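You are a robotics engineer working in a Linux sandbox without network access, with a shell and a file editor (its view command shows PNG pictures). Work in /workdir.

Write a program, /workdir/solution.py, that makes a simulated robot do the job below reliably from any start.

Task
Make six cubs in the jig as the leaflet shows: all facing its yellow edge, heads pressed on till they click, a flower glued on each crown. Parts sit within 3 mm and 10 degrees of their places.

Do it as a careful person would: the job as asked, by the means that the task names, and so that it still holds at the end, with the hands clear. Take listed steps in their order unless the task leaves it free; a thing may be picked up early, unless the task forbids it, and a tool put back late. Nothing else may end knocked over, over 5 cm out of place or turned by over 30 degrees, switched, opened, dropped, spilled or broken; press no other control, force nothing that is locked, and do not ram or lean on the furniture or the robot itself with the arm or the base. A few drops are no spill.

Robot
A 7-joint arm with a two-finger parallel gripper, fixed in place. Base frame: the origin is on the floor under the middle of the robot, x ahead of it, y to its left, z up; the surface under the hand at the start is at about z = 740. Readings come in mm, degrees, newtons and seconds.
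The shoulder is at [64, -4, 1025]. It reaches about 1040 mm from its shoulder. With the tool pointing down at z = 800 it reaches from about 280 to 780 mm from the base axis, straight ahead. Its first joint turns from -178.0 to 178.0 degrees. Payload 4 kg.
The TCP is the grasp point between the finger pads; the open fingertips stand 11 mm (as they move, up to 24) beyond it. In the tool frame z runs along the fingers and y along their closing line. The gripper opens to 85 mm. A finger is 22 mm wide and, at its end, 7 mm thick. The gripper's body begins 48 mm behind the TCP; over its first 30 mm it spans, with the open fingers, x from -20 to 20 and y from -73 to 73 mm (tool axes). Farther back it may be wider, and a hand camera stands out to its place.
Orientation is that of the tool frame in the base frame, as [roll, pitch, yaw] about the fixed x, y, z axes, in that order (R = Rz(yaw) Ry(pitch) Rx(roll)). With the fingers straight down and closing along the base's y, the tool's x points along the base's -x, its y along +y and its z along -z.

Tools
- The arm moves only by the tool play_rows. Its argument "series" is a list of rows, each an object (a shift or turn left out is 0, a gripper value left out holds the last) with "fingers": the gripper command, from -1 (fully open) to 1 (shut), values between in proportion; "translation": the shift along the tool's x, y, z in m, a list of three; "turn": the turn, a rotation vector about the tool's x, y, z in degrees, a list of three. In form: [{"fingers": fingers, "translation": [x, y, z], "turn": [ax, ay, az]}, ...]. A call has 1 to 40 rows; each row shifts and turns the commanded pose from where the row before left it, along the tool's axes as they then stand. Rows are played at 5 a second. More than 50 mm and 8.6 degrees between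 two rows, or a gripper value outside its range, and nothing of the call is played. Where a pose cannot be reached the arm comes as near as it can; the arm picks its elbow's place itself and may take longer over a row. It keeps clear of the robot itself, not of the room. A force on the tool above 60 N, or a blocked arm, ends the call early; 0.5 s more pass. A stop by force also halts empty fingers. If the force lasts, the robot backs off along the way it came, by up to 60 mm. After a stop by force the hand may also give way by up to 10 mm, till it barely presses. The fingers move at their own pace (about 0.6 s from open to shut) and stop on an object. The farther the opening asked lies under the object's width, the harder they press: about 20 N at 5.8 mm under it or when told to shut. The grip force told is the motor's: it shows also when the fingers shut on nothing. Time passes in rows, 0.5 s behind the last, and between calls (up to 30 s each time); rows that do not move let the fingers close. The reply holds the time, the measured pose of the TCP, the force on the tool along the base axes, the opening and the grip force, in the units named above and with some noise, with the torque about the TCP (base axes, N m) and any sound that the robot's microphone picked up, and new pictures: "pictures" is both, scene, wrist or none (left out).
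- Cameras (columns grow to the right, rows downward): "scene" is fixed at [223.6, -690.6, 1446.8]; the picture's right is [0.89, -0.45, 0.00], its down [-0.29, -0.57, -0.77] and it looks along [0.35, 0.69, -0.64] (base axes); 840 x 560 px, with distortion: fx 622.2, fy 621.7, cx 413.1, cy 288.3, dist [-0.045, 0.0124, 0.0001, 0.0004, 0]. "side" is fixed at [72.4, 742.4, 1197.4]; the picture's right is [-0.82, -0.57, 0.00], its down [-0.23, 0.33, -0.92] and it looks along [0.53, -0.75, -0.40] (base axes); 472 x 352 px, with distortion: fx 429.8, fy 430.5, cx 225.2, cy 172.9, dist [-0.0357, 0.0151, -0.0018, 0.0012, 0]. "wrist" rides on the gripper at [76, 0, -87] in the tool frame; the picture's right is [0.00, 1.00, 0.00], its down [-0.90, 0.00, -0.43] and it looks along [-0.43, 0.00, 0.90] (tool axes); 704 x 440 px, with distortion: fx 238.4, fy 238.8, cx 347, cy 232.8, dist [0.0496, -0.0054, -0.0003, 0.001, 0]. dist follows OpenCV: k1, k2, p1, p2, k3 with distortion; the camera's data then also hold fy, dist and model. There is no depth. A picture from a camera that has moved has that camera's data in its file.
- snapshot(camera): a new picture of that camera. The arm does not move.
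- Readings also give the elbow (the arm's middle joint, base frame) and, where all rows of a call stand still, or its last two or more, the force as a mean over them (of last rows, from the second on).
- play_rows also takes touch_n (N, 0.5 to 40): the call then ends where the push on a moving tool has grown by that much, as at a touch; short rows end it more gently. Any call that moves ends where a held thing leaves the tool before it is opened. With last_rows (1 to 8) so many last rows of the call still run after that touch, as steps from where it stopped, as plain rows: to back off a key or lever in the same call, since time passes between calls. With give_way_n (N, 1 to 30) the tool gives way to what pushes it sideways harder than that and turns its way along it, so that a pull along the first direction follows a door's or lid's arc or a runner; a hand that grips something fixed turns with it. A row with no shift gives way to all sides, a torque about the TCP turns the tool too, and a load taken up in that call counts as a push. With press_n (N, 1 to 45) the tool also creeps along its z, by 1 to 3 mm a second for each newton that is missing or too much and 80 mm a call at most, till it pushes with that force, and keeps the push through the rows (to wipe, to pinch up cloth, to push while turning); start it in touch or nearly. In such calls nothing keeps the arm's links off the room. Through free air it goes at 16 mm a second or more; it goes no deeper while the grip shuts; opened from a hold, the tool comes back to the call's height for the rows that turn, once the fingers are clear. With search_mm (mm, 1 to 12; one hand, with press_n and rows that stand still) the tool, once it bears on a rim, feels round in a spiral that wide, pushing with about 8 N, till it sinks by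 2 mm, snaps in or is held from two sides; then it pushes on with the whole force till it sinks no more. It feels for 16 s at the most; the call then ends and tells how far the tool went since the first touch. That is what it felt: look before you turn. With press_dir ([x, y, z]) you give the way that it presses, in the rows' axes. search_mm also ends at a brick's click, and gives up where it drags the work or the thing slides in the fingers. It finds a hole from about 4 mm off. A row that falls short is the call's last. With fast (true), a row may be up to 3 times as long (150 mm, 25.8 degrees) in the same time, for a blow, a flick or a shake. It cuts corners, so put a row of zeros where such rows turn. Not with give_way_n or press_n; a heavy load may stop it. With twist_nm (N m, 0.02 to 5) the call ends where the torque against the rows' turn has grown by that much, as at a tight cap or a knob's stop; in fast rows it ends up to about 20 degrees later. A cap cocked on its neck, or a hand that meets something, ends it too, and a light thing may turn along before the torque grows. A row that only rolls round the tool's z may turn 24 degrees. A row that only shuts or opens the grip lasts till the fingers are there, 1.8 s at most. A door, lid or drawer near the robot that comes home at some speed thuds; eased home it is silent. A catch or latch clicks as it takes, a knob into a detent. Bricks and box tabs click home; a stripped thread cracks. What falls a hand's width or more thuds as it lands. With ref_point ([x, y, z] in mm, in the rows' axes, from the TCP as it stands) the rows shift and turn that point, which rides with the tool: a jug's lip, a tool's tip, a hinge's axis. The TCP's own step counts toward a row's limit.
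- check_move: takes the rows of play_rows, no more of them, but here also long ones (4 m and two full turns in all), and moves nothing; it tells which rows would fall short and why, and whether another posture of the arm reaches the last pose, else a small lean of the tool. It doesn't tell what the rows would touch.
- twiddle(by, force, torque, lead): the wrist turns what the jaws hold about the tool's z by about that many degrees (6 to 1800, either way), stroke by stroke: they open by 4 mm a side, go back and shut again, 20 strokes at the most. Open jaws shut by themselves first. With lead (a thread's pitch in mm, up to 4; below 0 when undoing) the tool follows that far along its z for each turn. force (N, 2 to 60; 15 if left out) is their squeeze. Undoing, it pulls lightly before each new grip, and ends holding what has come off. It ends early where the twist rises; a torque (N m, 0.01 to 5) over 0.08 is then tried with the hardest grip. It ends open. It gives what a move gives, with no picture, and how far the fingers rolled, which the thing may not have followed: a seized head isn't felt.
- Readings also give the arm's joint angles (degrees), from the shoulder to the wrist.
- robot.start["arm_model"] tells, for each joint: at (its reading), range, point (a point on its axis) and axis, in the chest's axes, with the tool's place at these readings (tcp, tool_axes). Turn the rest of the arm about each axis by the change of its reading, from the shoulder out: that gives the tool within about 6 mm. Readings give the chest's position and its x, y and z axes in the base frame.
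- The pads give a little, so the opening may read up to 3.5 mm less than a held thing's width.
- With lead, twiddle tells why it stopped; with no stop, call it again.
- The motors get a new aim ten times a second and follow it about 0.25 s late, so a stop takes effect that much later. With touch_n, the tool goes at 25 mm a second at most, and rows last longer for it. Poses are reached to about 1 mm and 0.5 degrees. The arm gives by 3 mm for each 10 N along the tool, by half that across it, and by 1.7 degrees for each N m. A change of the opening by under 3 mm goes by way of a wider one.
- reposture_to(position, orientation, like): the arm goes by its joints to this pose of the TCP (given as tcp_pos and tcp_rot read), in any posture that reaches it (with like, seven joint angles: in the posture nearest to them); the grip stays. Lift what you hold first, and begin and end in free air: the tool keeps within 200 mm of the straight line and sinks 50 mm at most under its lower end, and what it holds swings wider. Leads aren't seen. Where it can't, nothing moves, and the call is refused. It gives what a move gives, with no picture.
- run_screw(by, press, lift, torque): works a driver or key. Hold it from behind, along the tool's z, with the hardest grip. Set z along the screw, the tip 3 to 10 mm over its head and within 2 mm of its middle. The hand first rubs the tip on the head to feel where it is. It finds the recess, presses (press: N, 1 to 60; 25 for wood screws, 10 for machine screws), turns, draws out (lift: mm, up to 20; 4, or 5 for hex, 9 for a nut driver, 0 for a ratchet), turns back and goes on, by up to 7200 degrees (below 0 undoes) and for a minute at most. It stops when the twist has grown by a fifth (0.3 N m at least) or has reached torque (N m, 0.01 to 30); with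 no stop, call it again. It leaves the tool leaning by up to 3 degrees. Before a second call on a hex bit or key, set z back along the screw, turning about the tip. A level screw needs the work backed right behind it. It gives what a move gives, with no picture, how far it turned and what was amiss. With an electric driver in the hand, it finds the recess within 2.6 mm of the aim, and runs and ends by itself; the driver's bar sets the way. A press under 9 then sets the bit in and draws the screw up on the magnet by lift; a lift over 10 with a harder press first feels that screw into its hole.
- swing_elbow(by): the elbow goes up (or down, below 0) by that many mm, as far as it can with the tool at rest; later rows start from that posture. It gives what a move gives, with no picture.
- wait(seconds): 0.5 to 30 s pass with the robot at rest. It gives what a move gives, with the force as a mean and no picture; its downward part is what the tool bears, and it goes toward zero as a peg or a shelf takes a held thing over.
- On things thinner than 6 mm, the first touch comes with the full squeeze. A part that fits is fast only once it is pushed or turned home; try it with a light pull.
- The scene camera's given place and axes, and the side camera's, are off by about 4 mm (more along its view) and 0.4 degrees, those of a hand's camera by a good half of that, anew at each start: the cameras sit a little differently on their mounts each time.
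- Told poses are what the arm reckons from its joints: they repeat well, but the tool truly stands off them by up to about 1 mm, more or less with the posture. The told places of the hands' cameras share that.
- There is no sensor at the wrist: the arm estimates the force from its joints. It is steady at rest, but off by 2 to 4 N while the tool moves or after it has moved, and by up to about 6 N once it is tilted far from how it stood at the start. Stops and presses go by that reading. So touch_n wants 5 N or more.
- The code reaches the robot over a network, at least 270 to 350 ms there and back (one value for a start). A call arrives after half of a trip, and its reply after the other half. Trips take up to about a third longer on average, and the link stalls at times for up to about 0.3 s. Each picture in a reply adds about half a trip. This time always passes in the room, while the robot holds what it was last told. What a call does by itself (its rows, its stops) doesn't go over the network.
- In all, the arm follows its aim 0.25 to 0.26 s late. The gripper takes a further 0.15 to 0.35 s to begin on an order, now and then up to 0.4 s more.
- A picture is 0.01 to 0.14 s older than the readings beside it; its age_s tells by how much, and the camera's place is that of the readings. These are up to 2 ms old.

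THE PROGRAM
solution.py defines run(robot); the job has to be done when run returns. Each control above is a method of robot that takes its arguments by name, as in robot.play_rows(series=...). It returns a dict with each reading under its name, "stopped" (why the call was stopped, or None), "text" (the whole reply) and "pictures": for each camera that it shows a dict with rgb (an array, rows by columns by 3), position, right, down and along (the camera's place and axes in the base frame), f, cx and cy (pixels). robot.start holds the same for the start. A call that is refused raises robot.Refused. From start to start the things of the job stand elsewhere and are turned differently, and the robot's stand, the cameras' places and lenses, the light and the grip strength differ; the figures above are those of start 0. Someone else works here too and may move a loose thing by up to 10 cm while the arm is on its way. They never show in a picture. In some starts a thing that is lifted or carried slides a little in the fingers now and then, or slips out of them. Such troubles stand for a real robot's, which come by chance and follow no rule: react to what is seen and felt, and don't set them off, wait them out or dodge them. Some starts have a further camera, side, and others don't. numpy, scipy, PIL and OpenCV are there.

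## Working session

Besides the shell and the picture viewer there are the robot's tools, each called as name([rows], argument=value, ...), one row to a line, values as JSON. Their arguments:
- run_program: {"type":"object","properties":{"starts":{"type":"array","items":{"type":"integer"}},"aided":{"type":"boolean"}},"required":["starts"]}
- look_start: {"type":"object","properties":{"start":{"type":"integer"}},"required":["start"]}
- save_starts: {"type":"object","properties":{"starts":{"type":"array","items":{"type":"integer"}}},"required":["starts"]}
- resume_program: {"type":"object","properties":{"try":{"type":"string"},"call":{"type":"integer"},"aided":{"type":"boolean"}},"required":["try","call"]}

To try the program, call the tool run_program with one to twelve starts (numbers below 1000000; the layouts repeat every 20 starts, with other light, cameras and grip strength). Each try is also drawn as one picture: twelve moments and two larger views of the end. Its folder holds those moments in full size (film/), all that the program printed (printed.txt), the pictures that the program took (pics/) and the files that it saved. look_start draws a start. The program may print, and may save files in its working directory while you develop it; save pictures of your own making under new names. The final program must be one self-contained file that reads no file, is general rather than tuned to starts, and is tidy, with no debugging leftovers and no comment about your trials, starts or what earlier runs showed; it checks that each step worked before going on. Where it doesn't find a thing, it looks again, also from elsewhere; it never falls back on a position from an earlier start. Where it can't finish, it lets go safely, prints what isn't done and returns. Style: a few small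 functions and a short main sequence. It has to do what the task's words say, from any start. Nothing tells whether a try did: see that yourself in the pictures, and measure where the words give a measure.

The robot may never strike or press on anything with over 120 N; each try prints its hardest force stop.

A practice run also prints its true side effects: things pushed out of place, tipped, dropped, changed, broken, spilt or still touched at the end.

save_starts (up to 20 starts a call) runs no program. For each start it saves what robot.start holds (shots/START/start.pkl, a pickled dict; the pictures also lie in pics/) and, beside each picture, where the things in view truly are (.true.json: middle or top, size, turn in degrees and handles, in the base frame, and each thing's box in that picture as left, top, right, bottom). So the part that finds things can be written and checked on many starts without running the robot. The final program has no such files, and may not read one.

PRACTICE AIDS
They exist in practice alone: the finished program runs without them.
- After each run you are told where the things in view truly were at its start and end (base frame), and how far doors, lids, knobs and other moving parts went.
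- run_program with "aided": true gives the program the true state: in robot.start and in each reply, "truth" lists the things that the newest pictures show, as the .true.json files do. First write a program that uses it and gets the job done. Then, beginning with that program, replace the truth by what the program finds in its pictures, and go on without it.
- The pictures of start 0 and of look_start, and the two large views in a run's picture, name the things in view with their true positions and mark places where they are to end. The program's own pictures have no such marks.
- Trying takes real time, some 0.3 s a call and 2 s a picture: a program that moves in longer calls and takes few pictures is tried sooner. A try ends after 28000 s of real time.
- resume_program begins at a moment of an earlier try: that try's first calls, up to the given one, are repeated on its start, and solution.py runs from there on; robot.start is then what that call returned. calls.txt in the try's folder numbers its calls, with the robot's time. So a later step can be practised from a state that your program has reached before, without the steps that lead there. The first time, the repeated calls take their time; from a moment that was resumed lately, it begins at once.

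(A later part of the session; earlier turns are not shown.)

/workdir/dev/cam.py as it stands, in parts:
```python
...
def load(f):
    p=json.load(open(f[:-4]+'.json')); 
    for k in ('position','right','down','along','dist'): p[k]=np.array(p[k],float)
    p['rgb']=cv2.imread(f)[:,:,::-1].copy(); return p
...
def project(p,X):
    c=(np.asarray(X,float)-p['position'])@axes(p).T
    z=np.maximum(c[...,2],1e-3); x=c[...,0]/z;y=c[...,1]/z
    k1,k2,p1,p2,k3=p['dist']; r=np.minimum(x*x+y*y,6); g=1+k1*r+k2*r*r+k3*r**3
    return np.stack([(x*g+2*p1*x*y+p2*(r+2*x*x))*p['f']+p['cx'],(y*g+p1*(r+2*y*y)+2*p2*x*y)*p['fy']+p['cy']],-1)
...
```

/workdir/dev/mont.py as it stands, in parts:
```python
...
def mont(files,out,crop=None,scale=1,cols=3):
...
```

```bash
cd /workdir; ls; ls dev runs; cat dev/cam.py dev/mont.py dev/lib.py dev/kin.py
```

```text
dev
pics
runs
shots
solution.py
start0
dev:
__pycache__
a.png
b.png
cam.py
kin.py
lib.py
m0.png
m1.png
m2.png
m3.png
m4.png
mont.py

runs:
002_start0
003_start0
004_start0
005_start0
006_start0
007_start0
008_start0
009_start0
010_start0
011_start0
012_start0
013_start1
013_start19
013_start28
013_start34
013_start6
013_start9
import numpy as np, cv2, json, pickle, glob
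from mont import mont
def load(f):
    p=json.load(open(f[:-4]+'.json')); 
    for k in ('position','right','down','along','dist'): p[k]=np.array(p[k],float)
    p['rgb']=cv2.imread(f)[:,:,::-1].copy(); return p
def axes(p):
    M=np.array([p['right'],p['down'],p['along']],float); u,s,v=np.linalg.svd(M); return u@v
def project(p,X):
    c=(np.asarray(X,float)-p['position'])@axes(p).T
    z=np.maximum(c[...,2],1e-3); x=c[...,0]/z;y=c[...,1]/z
    k1,k2,p1,p2,k3=p['dist']; r=np.minimum(x*x+y*y,6); g=1+k1*r+k2*r*r+k3*r**3
    return np.stack([(x*g+2*p1*x*y+p2*(r+2*x*x))*p['f']+p['cx'],(y*g+p1*(r+2*y*y)+2*p2*x*y)*p['fy']+p['cy']],-1)
def rays(p,uv):
    K=np.array([[p['f'],0,p['cx']],[0,p['fy'],p['cy']],[0,0,1]])
    n=cv2.undistortPointsIter(np.asarray(uv,float).reshape(-1,1,2),K,np.array(p['dist']),None,None,(3,30,1e-9)).reshape(-1,2)
    d=np.c_[n,np.ones(len(n))]@axes(p); return d/np.linalg.norm(d,axis=1)[:,None]
def onz(p,uv,z):
    d=rays(p,uv); return p['position']+d*((z-p['position'][2])/d[:,2])[:,None]
def tri(obs):
    A=np.zeros((3,3));b=np.zeros(3)
    for p,uv in obs:
        d=rays(p,[uv])[0];M=np.eye(3)-np.outer(d,d);A+=M;b+=M@p['position']
    X=np.linalg.solve(A,b); return X,[np.round(project(p,X)-uv,1) for p,uv in obs]
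def ortho(p,x0,x1,y0,y1,z,res):
    xs=np.arange(x1,x0,-res);ys=np.arange(y1,y0,-res)
    X=np.stack(np.broadcast_arrays(xs[:,None],ys[None],z),-1)
    uv=project(p,X).astype(np.float32)
    return cv2.remap(p['rgb'][:,:,::-1],uv[...,0],uv[...,1],cv2.INTER_CUBIC)
def plane(p,o,a,b,w,h,res):
    u=np.arange(-w/2,w/2,res);v=np.arange(h/2,-h/2,-res)
    X=np.array(o)+u[None,:,None]*np.array(a)+v[:,None,None]*np.array(b)
    uv=project(p,X).astype(np.float32)
    return cv2.remap(p['rgb'][:,:,::-1],uv[...,0],uv[...,1],cv2.INTER_CUBIC)
import sys,cv2,numpy as np,glob
def mont(files,out,crop=None,scale=1,cols=3):
    ims=[]
    for f in files:
        im=cv2.imread(f) if isinstance(f,str) else f
        if crop: im=im[crop[1]:crop[3],crop[0]:crop[2]]
        im=cv2.resize(im,None,fx=scale,fy=scale,interpolation=cv2.INTER_CUBIC if scale>1 else cv2.INTER_AREA)
        if isinstance(f,str): cv2.putText(im,f.split('/')[-1][:-4],(3,14),0,0.45,(0,0,255),1)
        ims.append(im)
    H=max(i.shape[0] for i in ims);W=max(i.shape[1] for i in ims)
    ims=[cv2.copyMakeBorder(i,0,H-i.shape[0],0,W-i.shape[1],cv2.BORDER_CONSTANT) for i in ims]
    while len(ims)%cols: ims.append(ims[0]*0)
    cv2.imwrite(out,np.vstack([np.hstack(ims[i:i+cols]) for i in range(0,len(ims),cols)]))
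import numpy as np, pickle, os, sys, time
from scipy.spatial.transform import Rotation as Rot
def pose(r):
    return np.array(r['tcp_pos'],float), Rot.from_euler('xyz',r['tcp_rot'],degrees=True)
def down(yaw,tilt=0,az=None):
    # yaw: azimuth of tool x (camera side); tool z leans toward azimuth az by tilt
    R=Rot.from_euler('z',yaw,degrees=True)*Rot.from_euler('x',180,degrees=True)
    az=np.radians(yaw if az is None else az)
    return Rot.from_rotvec(np.array([np.sin(az),-np.cos(az),0])*tilt,degrees=True)*R
def fing(w): return float(np.clip(1-2*w/85,-1,1))
class Arm:
    def __init__(s,robot):
        s.robot=robot; s.r=robot.start; s.cmd=pose(s.r)
    def show(s,tag):
        r=s.r
        print(tag,r['time_s'],r['tcp_pos'],r['tcp_rot'],'F',r['wrist_force'],'w',r['width'],r['gripper_force'],'q',[int(x) for x in r['joint angles']],r['stopped'],{k:v for k,v in r.items() if k not in KN})
    def rows(s,rows,tag='rows',**kw):
        s.r=s.robot.play_rows(series=rows,**kw); s.show(tag); return s.r
    def go(s,p,R=None,step=40,w=None,still=0,**kw):
        p0,R0=pose(s.r); p=np.array(p,float)
        if R is None: R=s.cmd[1]
        rv=(R0.inv()*R).as_rotvec(degrees=True)
        n=int(max(1,np.ceil(np.linalg.norm(p-p0)/step),np.ceil(np.linalg.norm(rv)/8)))
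        rows=[];Rk=R0
        for k in range(n):
            rows.append({'translation':(Rk.inv().apply(p-p0)/n/1000).tolist(),'turn':(rv/n).tolist()})
            Rk=Rk*Rot.from_rotvec(rv/n,degrees=True)
        if w is not None: rows[0]['fingers']=fing(w)
        rows+=[{'translation':[0,0,0]}]*still
        s.cmd=(p,R)
        return s.rows(rows,'go %s'%np.round(p,1),**kw)
    def grip(s,w,n=1,**kw):
        return s.rows([{'fingers':fing(w)}]*n,'grip %.1f'%w,**kw)
    def camto(s,target,R,d,**kw):
        c=np.array([76,0,-87.]);al=np.array([-0.43,0,0.9])
        return s.go(np.array(target)-R.apply(c+al*d),R,pictures='wrist',**kw)
KN={'stopped','text','time_s','tcp_pos','tcp_rot','wrist_force','wrist_torque','width','gripper_force','joint angles','elbow','chest position','chest axes','truth','pictures','arm_model',"joints allow a turn about the tool's z of"}
import pickle,numpy as np
from scipy.spatial.transform import Rotation as Rot
from scipy.optimize import least_squares
from lib import down
S=pickle.load(open('/workdir/shots/0/start.pkl','rb'));M=S['arm_model']
def fk(q):
    p=np.array(M['tcp']);R=Rot.from_matrix(np.array(M['tool_axes']).T)
    for k in range(6,-1,-1):
        a=np.array(M['axis'][k]);T=Rot.from_rotvec(a/np.linalg.norm(a)*(q[k]-M['at'][k]),degrees=True)
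        p=T.apply(p-M['point'][k])+M['point'][k];R=T*R
    return p+S['chest position'],R
def ik(p,R,q0):
    def f(q):
        a,B=fk(q);return np.r_[a-p,(B*R.inv()).as_rotvec(degrees=True)*5,(q[2]-q0[2])*.1]
    s=least_squares(f,q0);return s.x.round(0),round(s.cost,2)
if __name__=='__main__':
    np.set_printoptions(suppress=True)
    print(fk([0]*7)[0])
    for P,yaw in (([806,-209,870],166.3),([594,105,912],180),([594,-24,912],166)):
      for t in (25,35):
        for q3 in (-40,40):
            R=down(yaw,t,yaw-180)
            print(P,t,ik(P,R,[0,50,q3,60,-np.sign(q3)*-140,-50,0]),ik(P,R,[0,50,q3,60,-q3,50,170]))
```

```bash
cd /workdir; cat solution.py; ls runs/013_start1 runs/013_start1/pics | head -80
```

```text
import sys; sys.path.insert(0,'/workdir/dev')
from lib import *
import cv2, json
from cam import ortho
def run(robot):
    a=Arm(robot); log=[]
    def rec(tag,**k):
        p=a.r['pictures']['wrist']; log.append(dict(tag=tag,pic=p,tcp_pos=a.r['tcp_pos'],tcp_rot=a.r['tcp_rot'],width=a.r['width'],truth=a.r['truth'],**k))
    a.r=robot.reposture_to(position=[470,-420,1000],orientation=[180,0,0],like=[-45,30,0,70,0,80,45])
    for x,t,ys in ((470,0,(-420,-140,140,420)),(620,20,(420,140,-140,-420))):
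        for y in ys:
            a.go([x,y,1000],down(0,t),step=49,still=2,pictures='wrist'); rec('survey')
    best=[]
    for l in log[1:3]+log[5:7]:
        im=ortho(l['pic'],500,700,-250,300,757,1).astype(float)
        m=((im[...,0]-im[...,2])/(im.sum(2)+10)>0.12)&(im[...,1]>im[...,2]*1.1)&(im[...,0]>im[...,1]*1.2)&(im[...,0]>70)
        i,j=np.nonzero(m); best+=list(zip(700-i,300-j))
    best=np.array(best);J=(np.percentile(best,5,axis=0)+np.percentile(best,95,axis=0))/2;print('jig',J)
    a.go([*J,940],down(-45),step=49)
    for yaw in (-90,0,90):
        R=down(yaw); a.go(np.array([*J,850])-R.apply([20,0,0]),R,still=2,pictures='wrist'); rec('jig')
    a.go([*J,930],down(45),step=49)
    T=robot.start['truth']; 
    for kind,n in (('body',4),('head',4),('flower',3)):
        for t in [t for t in a.r['truth']+T if kind in t['name']][:n]:
            c=np.array(t['centre']); az=np.degrees(np.arctan2(c[1],c[0]-60)); r=np.hypot(c[0]-60,c[1])
            tilt=float(np.clip((r-620)/7,0,35)); R=down(az,max(tilt,10))
            a.go(np.array([c[0],c[1],1010])-R.apply([76,0,-87])-Rot.from_euler('z',az,degrees=True).apply([tilt*2,0,0]),R,w=85,step=49,still=2,pictures='wrist'); rec('high',t=t)
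            if r<670 and c[0]<700:
                yaw=t['yaw'] if kind!='flower' else az+30
                yaw=(yaw-az+90)%180-90+az
                a.go([c[0],c[1],900],down(yaw),w={'body':24,'head':50,'flower':32}[kind],step=49)
                a.go([c[0],c[1],c[2]+55],down(yaw),still=2,pictures='wrist'); rec('hover',t=t)
                a.go([c[0],c[1],920],down(yaw))
    pickle.dump(log,open('log.pkl','wb'))
runs/013_start1:
calls.txt
film
film.png
log.pkl
pics
printed.txt
solution.py

runs/013_start1/pics:
000_scene.json
000_scene.png
000_side.json
000_side.png
000_wrist.json
000_wrist.png
003_wrist.json
003_wrist.png
004_wrist.json
004_wrist.png
005_wrist.json
005_wrist.png
007_wrist.json
007_wrist.png
008_wrist.json
008_wrist.png
009_wrist.json
009_wrist.png
011_wrist.json
011_wrist.png
012_wrist.json
012_wrist.png
015_wrist.json
015_wrist.png
017_wrist.json
017_wrist.png
018_wrist.json
018_wrist.png
021_wrist.json
021_wrist.png
022_wrist.json
022_wrist.png
024_wrist.json
024_wrist.png
025_wrist.json
025_wrist.png
028_wrist.json
028_wrist.png
030_wrist.json
030_wrist.png
033_wrist.json
033_wrist.png
036_wrist.json
036_wrist.png
037_wrist.json
037_wrist.png
039_wrist.json
039_wrist.png
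041_wrist.json
041_wrist.png
044_wrist.json
044_wrist.png
046_wrist.json
046_wrist.png
047_wrist.json
047_wrist.png
```

```bash
cd /workdir/dev; cat > v.py <<'E'
import pickle,sys,cv2,numpy as np
from mont import mont
for s in (1,9):
    L=pickle.load(open(f'/workdir/runs/013_start{s}/log.pkl','rb'))
    print([l['tag'] for l in L]); print(L[0]['pic'].keys(), L[0]['truth'][:2])
    mont([l['pic']['rgb'][:,:,::-1].copy() for l in L[:8]],f'm{s%2 if s==1 else 2}.png',scale=0.7,cols=4)
E
python v.py
```

```text
['survey', 'survey', 'survey', 'survey', 'survey', 'survey', 'survey', 'survey', 'jig', 'jig', 'jig', 'high', 'high', 'high', 'high', 'hover', 'high', 'hover', 'high', 'high', 'high', 'hover', 'high', 'high', 'high']
dict_keys(['position', 'right', 'down', 'along', 'f', 'cx', 'cy', 'fy', 'dist', 'model', 'age_s', 'rgb']) [{'name': 'large cub body', 'centre': [807.0, 148.0, 755.0], 'size': [33.0, 25.0, 30.0], 'yaw': 54.0, 'tilt': 0, 'foot_top_z': [740.0, 770.0]}, {'name': 'large flower', 'centre': [714.0, -148.0, 748.0], 'size': [21.0, 20.0, 8.0], 'yaw': -82.0, 'tilt': 0, 'foot_top_z': [744.0, 752.0]}]
['survey', 'survey', 'survey', 'survey', 'survey', 'survey', 'survey', 'survey', 'jig', 'jig', 'jig', 'high', 'high', 'hover', 'high', 'high', 'hover', 'high', 'hover', 'high', 'hover', 'high', 'hover', 'high', 'high', 'high', 'high']
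dict_keys(['position', 'right', 'down', 'along', 'f', 'cx', 'cy', 'fy', 'dist', 'model', 'age_s', 'rgb']) [{'name': 'large cub body', 'centre': [715.0, 274.0, 755.0], 'size': [33.0, 25.0, 30.0], 'yaw': -117.0, 'tilt': 0, 'foot_top_z': [740.0, 770.0]}, {'name': 'large flower', 'centre': [717.0, -17.0, 748.0], 'size': [21.0, 20.0, 8.0], 'yaw': -60.0, 'tilt': 0, 'foot_top_z': [744.0, 752.0]}]
```

View /workdir/dev/m1.png

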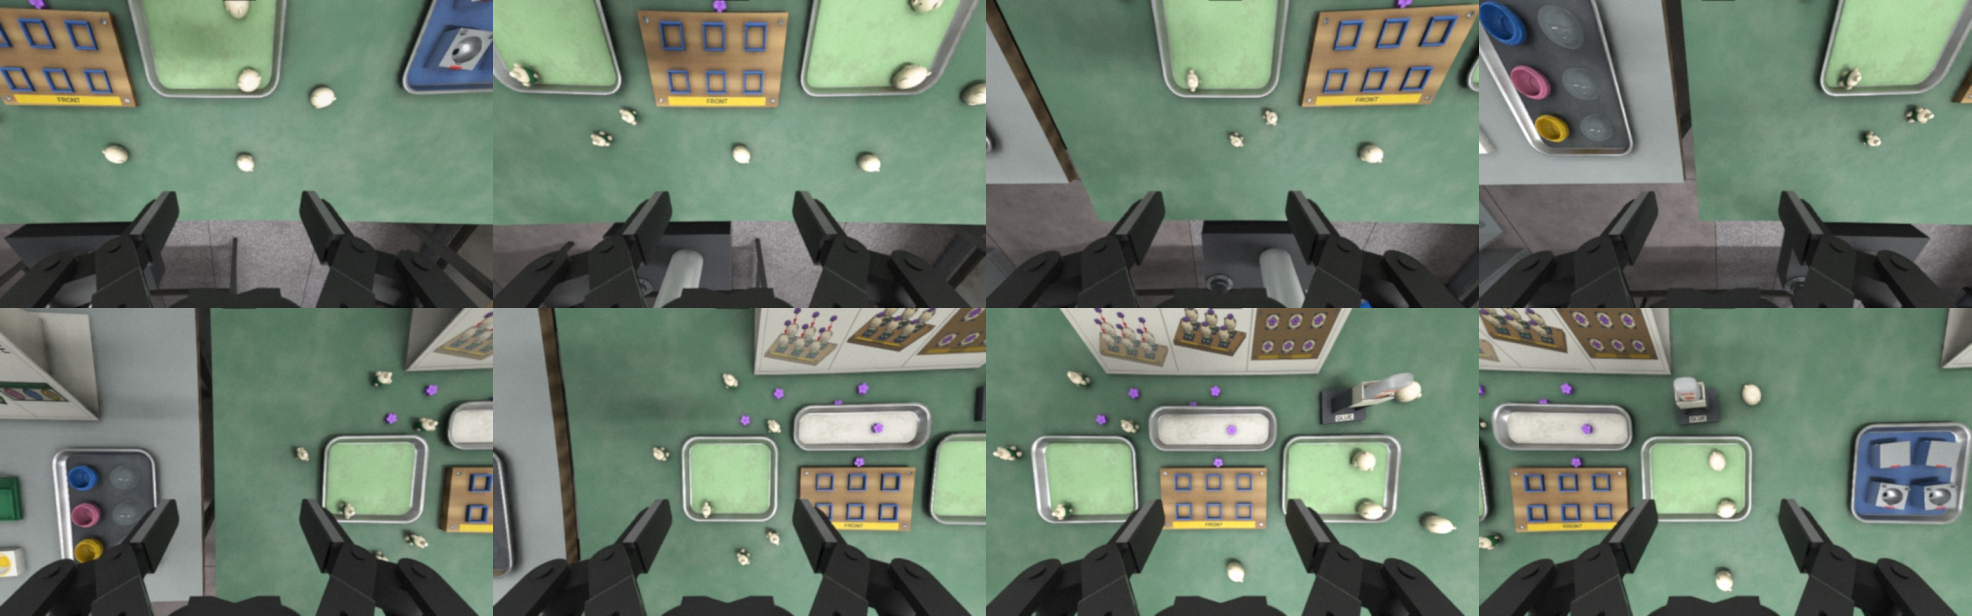

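View /workdir/start0/pics/000_scene.png

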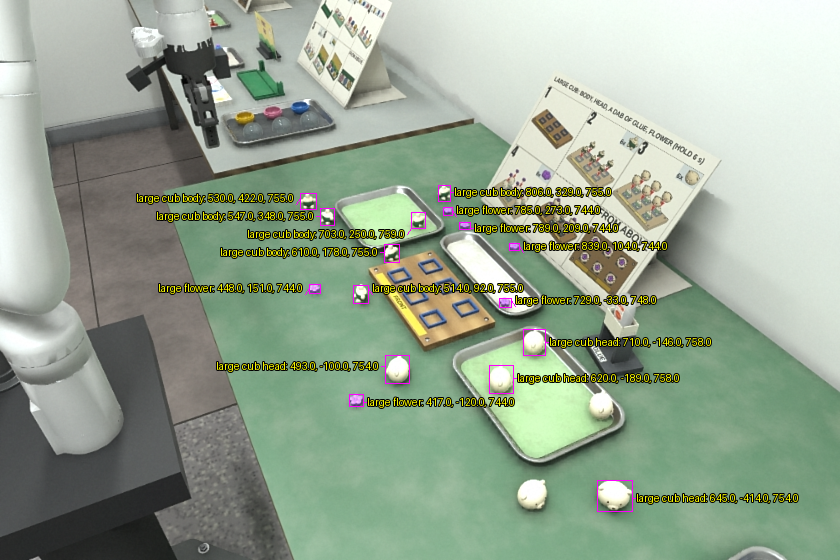

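```bash
cd /workdir/dev; cat > v.py <<'E'
import pickle,sys,cv2,numpy as np
from mont import mont
from cam import *
ims={'high':[], 'hover':[]}
for s in (1,9,6,28,19,34):
    L=pickle.load(open(f'/workdir/runs/013_start{s}/log.pkl','rb'))
    for l in L:
        if l['tag'] in ims:
            p=l['pic']
            for k in ('position','right','down','along','dist'): p[k]=np.array(p[k],float)
            u,v=project(p,np.array(l['t']['centre'])).astype(int); h=30 if l['tag']=='high' else 60
            im=cv2.copyMakeBorder(p['rgb'][:,:,::-1],h,h,h,h,0)[v:v+2*h,u:u+2*h]
            im=cv2.resize(im,(160,160) if h==30 else (240,240),interpolation=cv2.INTER_CUBIC)
            cv2.putText(im,f"{s} {l['t']['yaw']:.0f}",(2,12),0,.4,(0,0,255))
            ims[l['tag']].append(im)
mont(ims['high'],'m1.png',cols=11); mont(ims['hover'],'m2.png',cols=7)
E
python v.py
```

```text
(no output)
```

View /workdir/dev/m1.png

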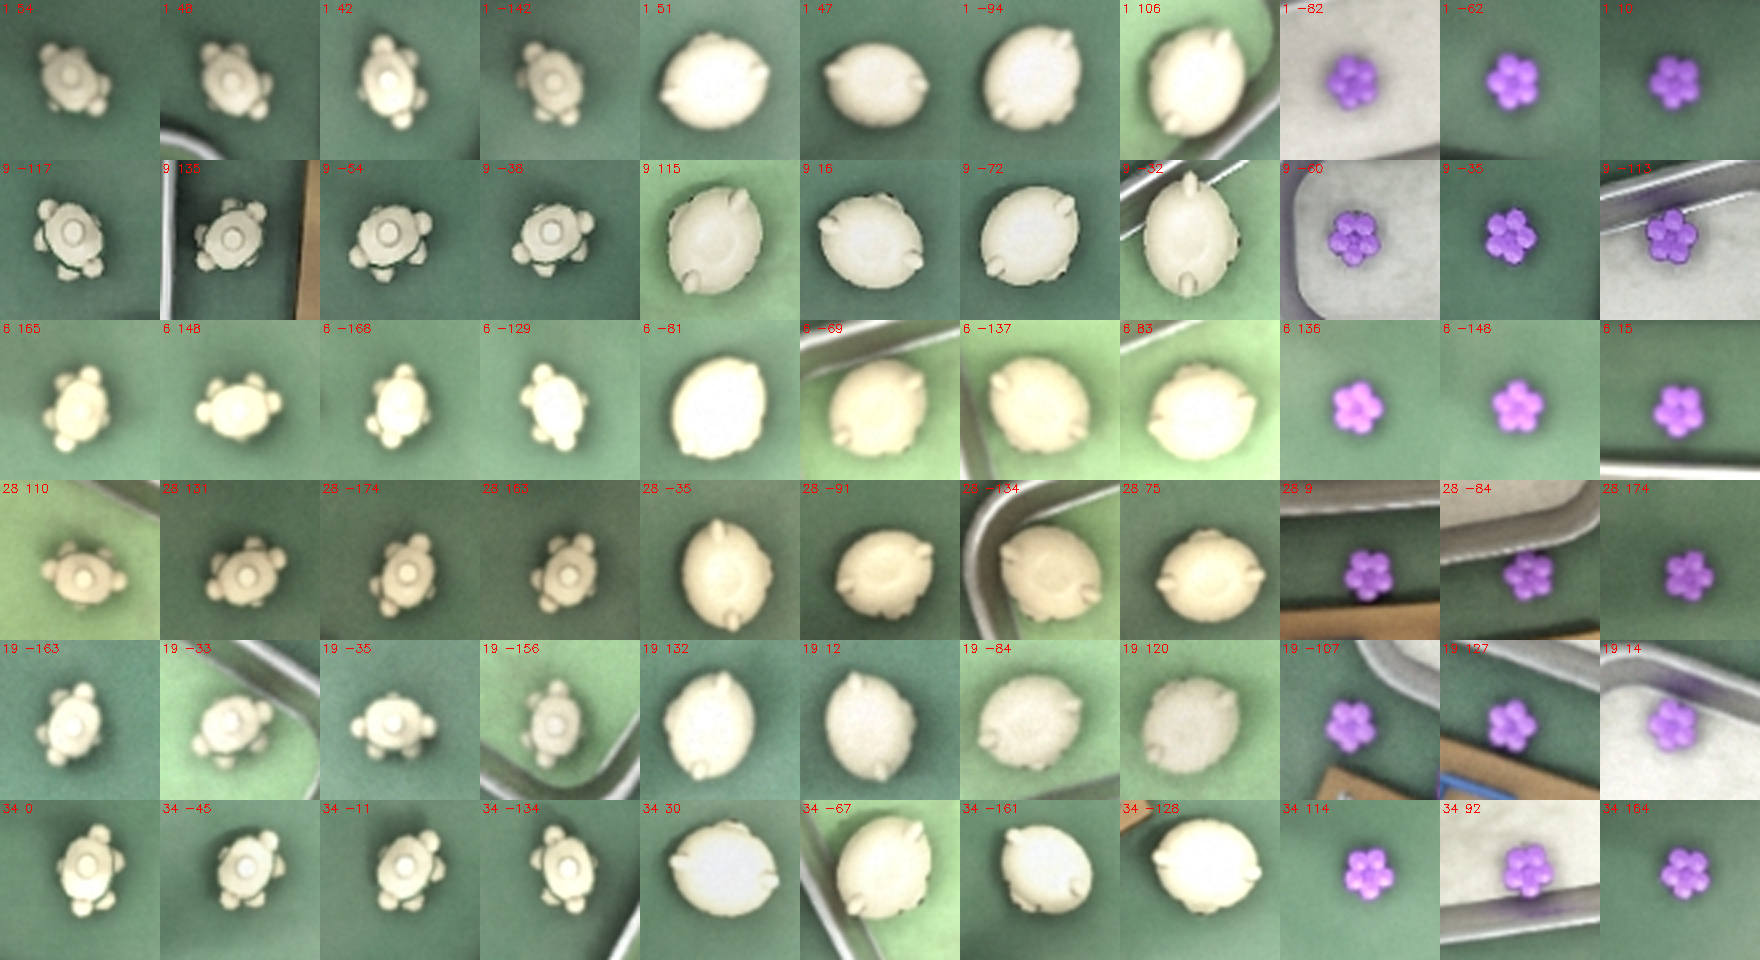

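View /workdir/dev/m2.png

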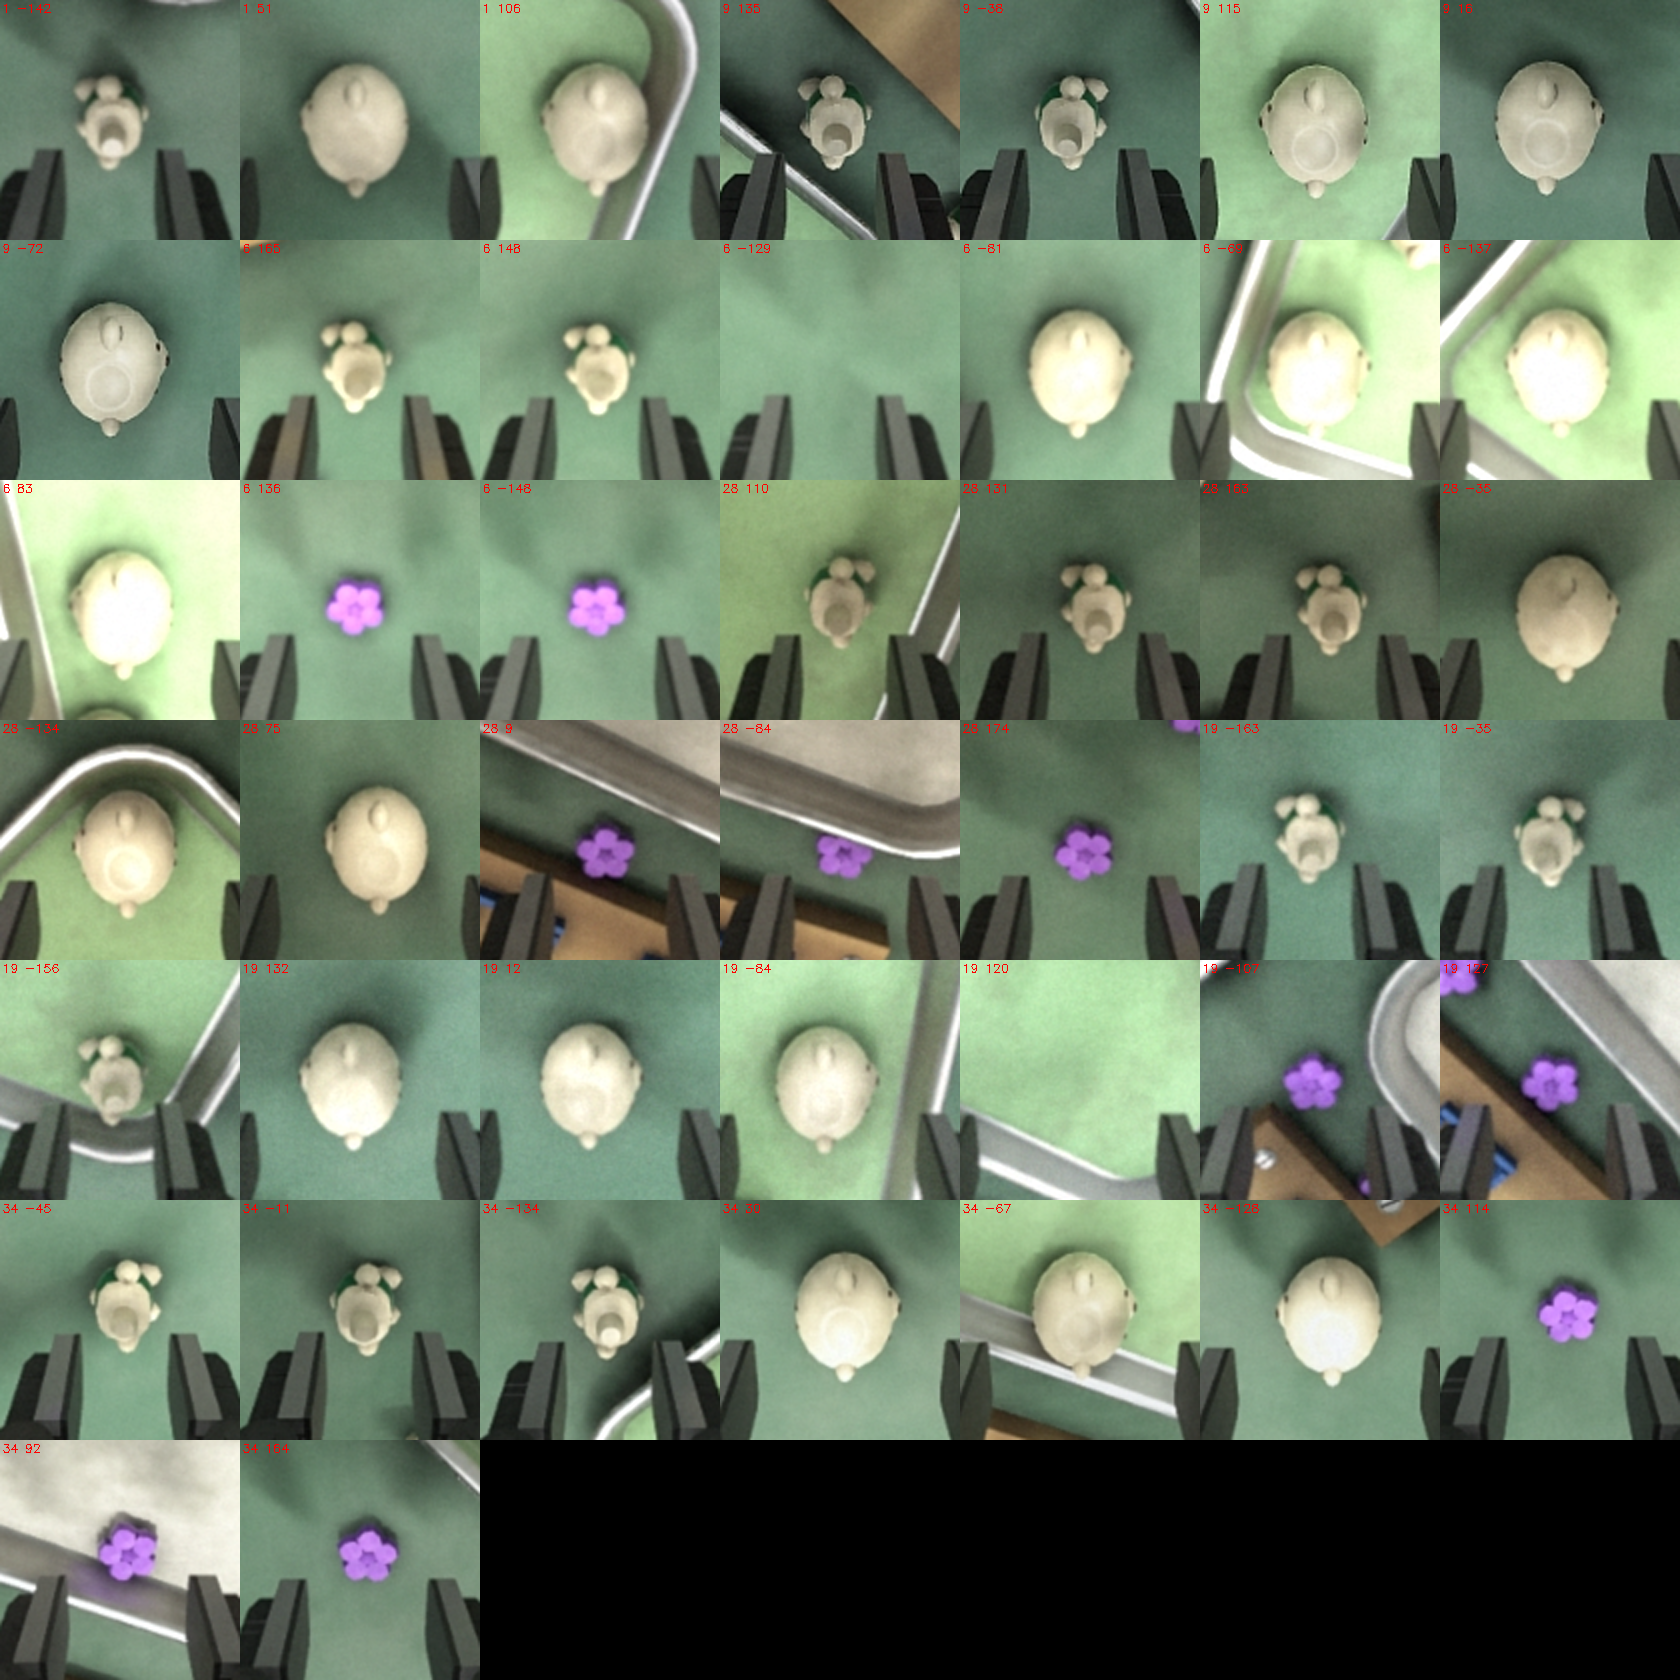

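```bash
cd /workdir/dev; cat > ds.py <<'E'
import pickle,numpy as np
def logs(starts=(1,9,6,28,19,34)):
    out={}
    for s in starts:
        L=pickle.load(open(f'/workdir/runs/013_start{s}/log.pkl','rb'))
        for l in L:
            for k in ('position','right','down','along','dist'): l['pic'][k]=np.array(l['pic'][k],float)
        out[s]=L
    return out
E
cat > v.py <<'E'
import cv2,numpy as np,json,glob
from ds import logs
from cam import *
zs=set()
for f in glob.glob('/workdir/shots/*/pics/*scene.true.json'):
    T=json.load(open(f)); T=T if isinstance(T,list) else T[list(T)[0]]
    for t in T: zs.add((t['name'],t['foot_top_z'][0],t['tilt']))
print(sorted(zs))
D=logs(); ims=[]
for s,L in D.items():
    P=np.concatenate([l['pic']['rgb'][:260].reshape(-1,3) for l in (L[1],L[2],L[5],L[6])]).astype(float)+4
    u=np.log(P[:,0]/P[:,1]);v=np.log(P[:,2]/P[:,1])
    g=(u<-.1)&(P[:,1]>50); u0,v0=np.median(u[g]),np.median(v[g]); print(s,round(u0,3),round(v0,3),np.median(P[g],0),[np.round([np.median(np.log((l['pic']['rgb'][180:260,330:370,c]+4.)/(l['pic']['rgb'][180:260,330:370,1]+4.))) for c in (0,2)],2).tolist() for l in L[:8]])
    H=np.histogram2d(u-u0,v-v0,bins=200,range=[[-.8,1.2],[-1,1]])[0]
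    C=np.stack([np.histogram2d(u-u0,v-v0,bins=200,range=[[-.8,1.2],[-1,1]],weights=P[:,c])[0]/(H+1e-6) for c in (2,1,0)],-1)
    im=(C/ (C.max(2,keepdims=True)+1)*255*np.clip(np.log1p(H)/7,0,1)[...,None]).astype(np.uint8)
    im=cv2.resize(im,None,fx=3,fy=3,interpolation=0)
    for k in range(0,600,60): im[k,::4]=90; im[::4,k]=90
    ims.append(im)
mont(ims,'m1.png',cols=3)
E
python v.py
```

```text
Traceback (most recent call last):
  File "/workdir/dev/v.py", line 7, in <module>
    for t in T: zs.add((t['name'],t['foot_top_z'][0],t['tilt']))
             ^
TypeError: 'float' object is not iterable
```

View /workdir/dev/m1.png

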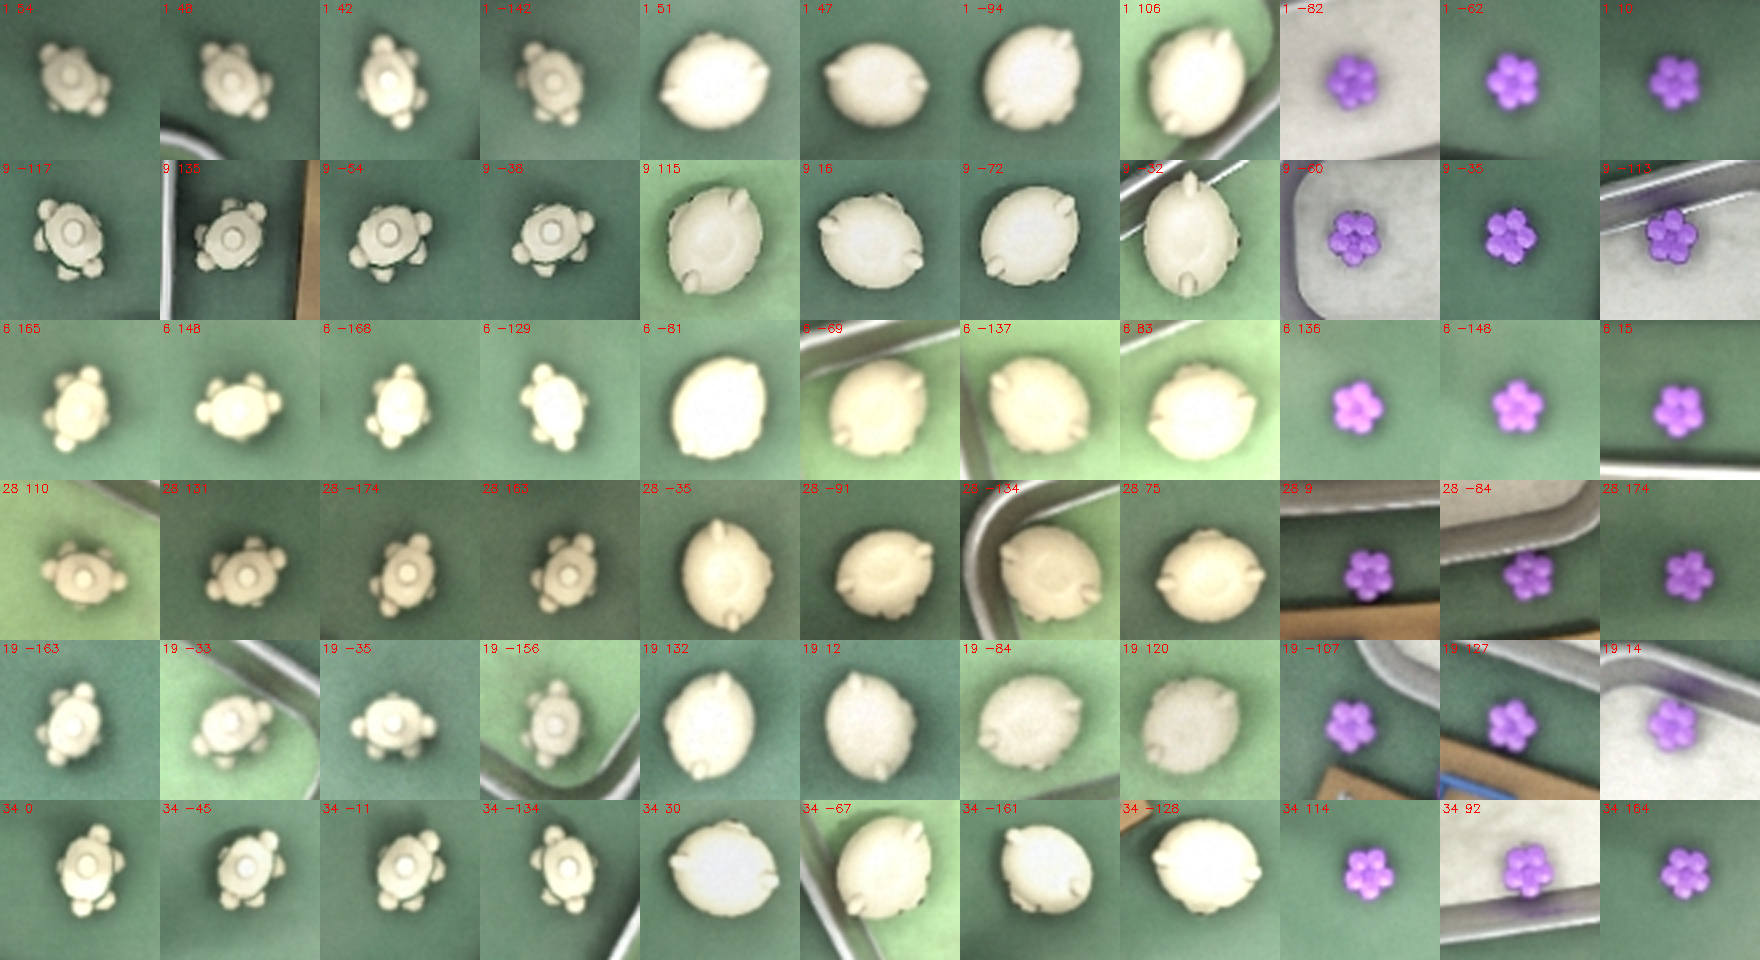

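```bash
cd /workdir/dev; python - <<'E'
import json,glob
T=json.load(open(glob.glob('/workdir/shots/0/pics/*scene.true.json')[0])); print(list(T))
E
sed -i 's/T=T if isinstance(T,list) else T\[list(T)\[0\]\]/T=[v for v in T.values() if isinstance(v,list)][0]/' v.py; python v.py
```

```text
['time_s', 'things']
[('large cub body', 740.0, 0), ('large cub body', 744.0, 0), ('large cub head', 740.0, 0), ('large cub head', 744.0, 0), ('large flower', 740.0, 0), ('large flower', 744.0, 0)]
1 -0.231 -0.177 [109. 138. 116.] [[-0.19, -0.14], [-0.22, -0.15], [-0.24, -0.17], [-0.25, -0.17], [-0.23, -0.17], [-0.2, -0.26], [0.02, -0.12], [-0.18, -0.26]]
9 -0.262 -0.166 [ 97. 128. 108.] [[-0.24, -0.13], [-0.26, -0.14], [-0.28, -0.16], [-0.28, -0.16], [-0.26, -0.15], [-0.22, -0.25], [-0.01, -0.14], [-0.22, -0.25]]
6 -0.215 -0.227 [140. 175. 140.] [[-0.21, -0.2], [-0.22, -0.21], [-0.23, -0.22], [-0.21, -0.22], [-0.21, -0.22], [0.0, -0.19], [-0.16, -0.29], [-0.23, -0.22]]
28 -0.193 -0.246 [110. 134. 106.] [[-0.18, -0.22], [-0.18, -0.23], [-0.2, -0.23], [-0.18, -0.23], [-0.18, -0.23], [-0.16, -0.23], [-0.14, -0.22], [-0.19, -0.23]]
19 -0.242 -0.158 [130. 167. 144.] [[-0.2, -0.13], [-0.23, -0.14], [-0.25, -0.14], [-0.24, -0.15], [-0.19, -0.24], [0.0, -0.12], [-0.19, -0.24], [-0.21, -0.13]]
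34 -0.226 -0.202 [124. 156. 129.] [[-0.18, -0.17], [-0.21, -0.17], [-0.23, -0.18], [-0.25, -0.19], [-0.23, -0.18], [-0.18, -0.27], [0.0, -0.17], [-0.16, -0.27]]
```

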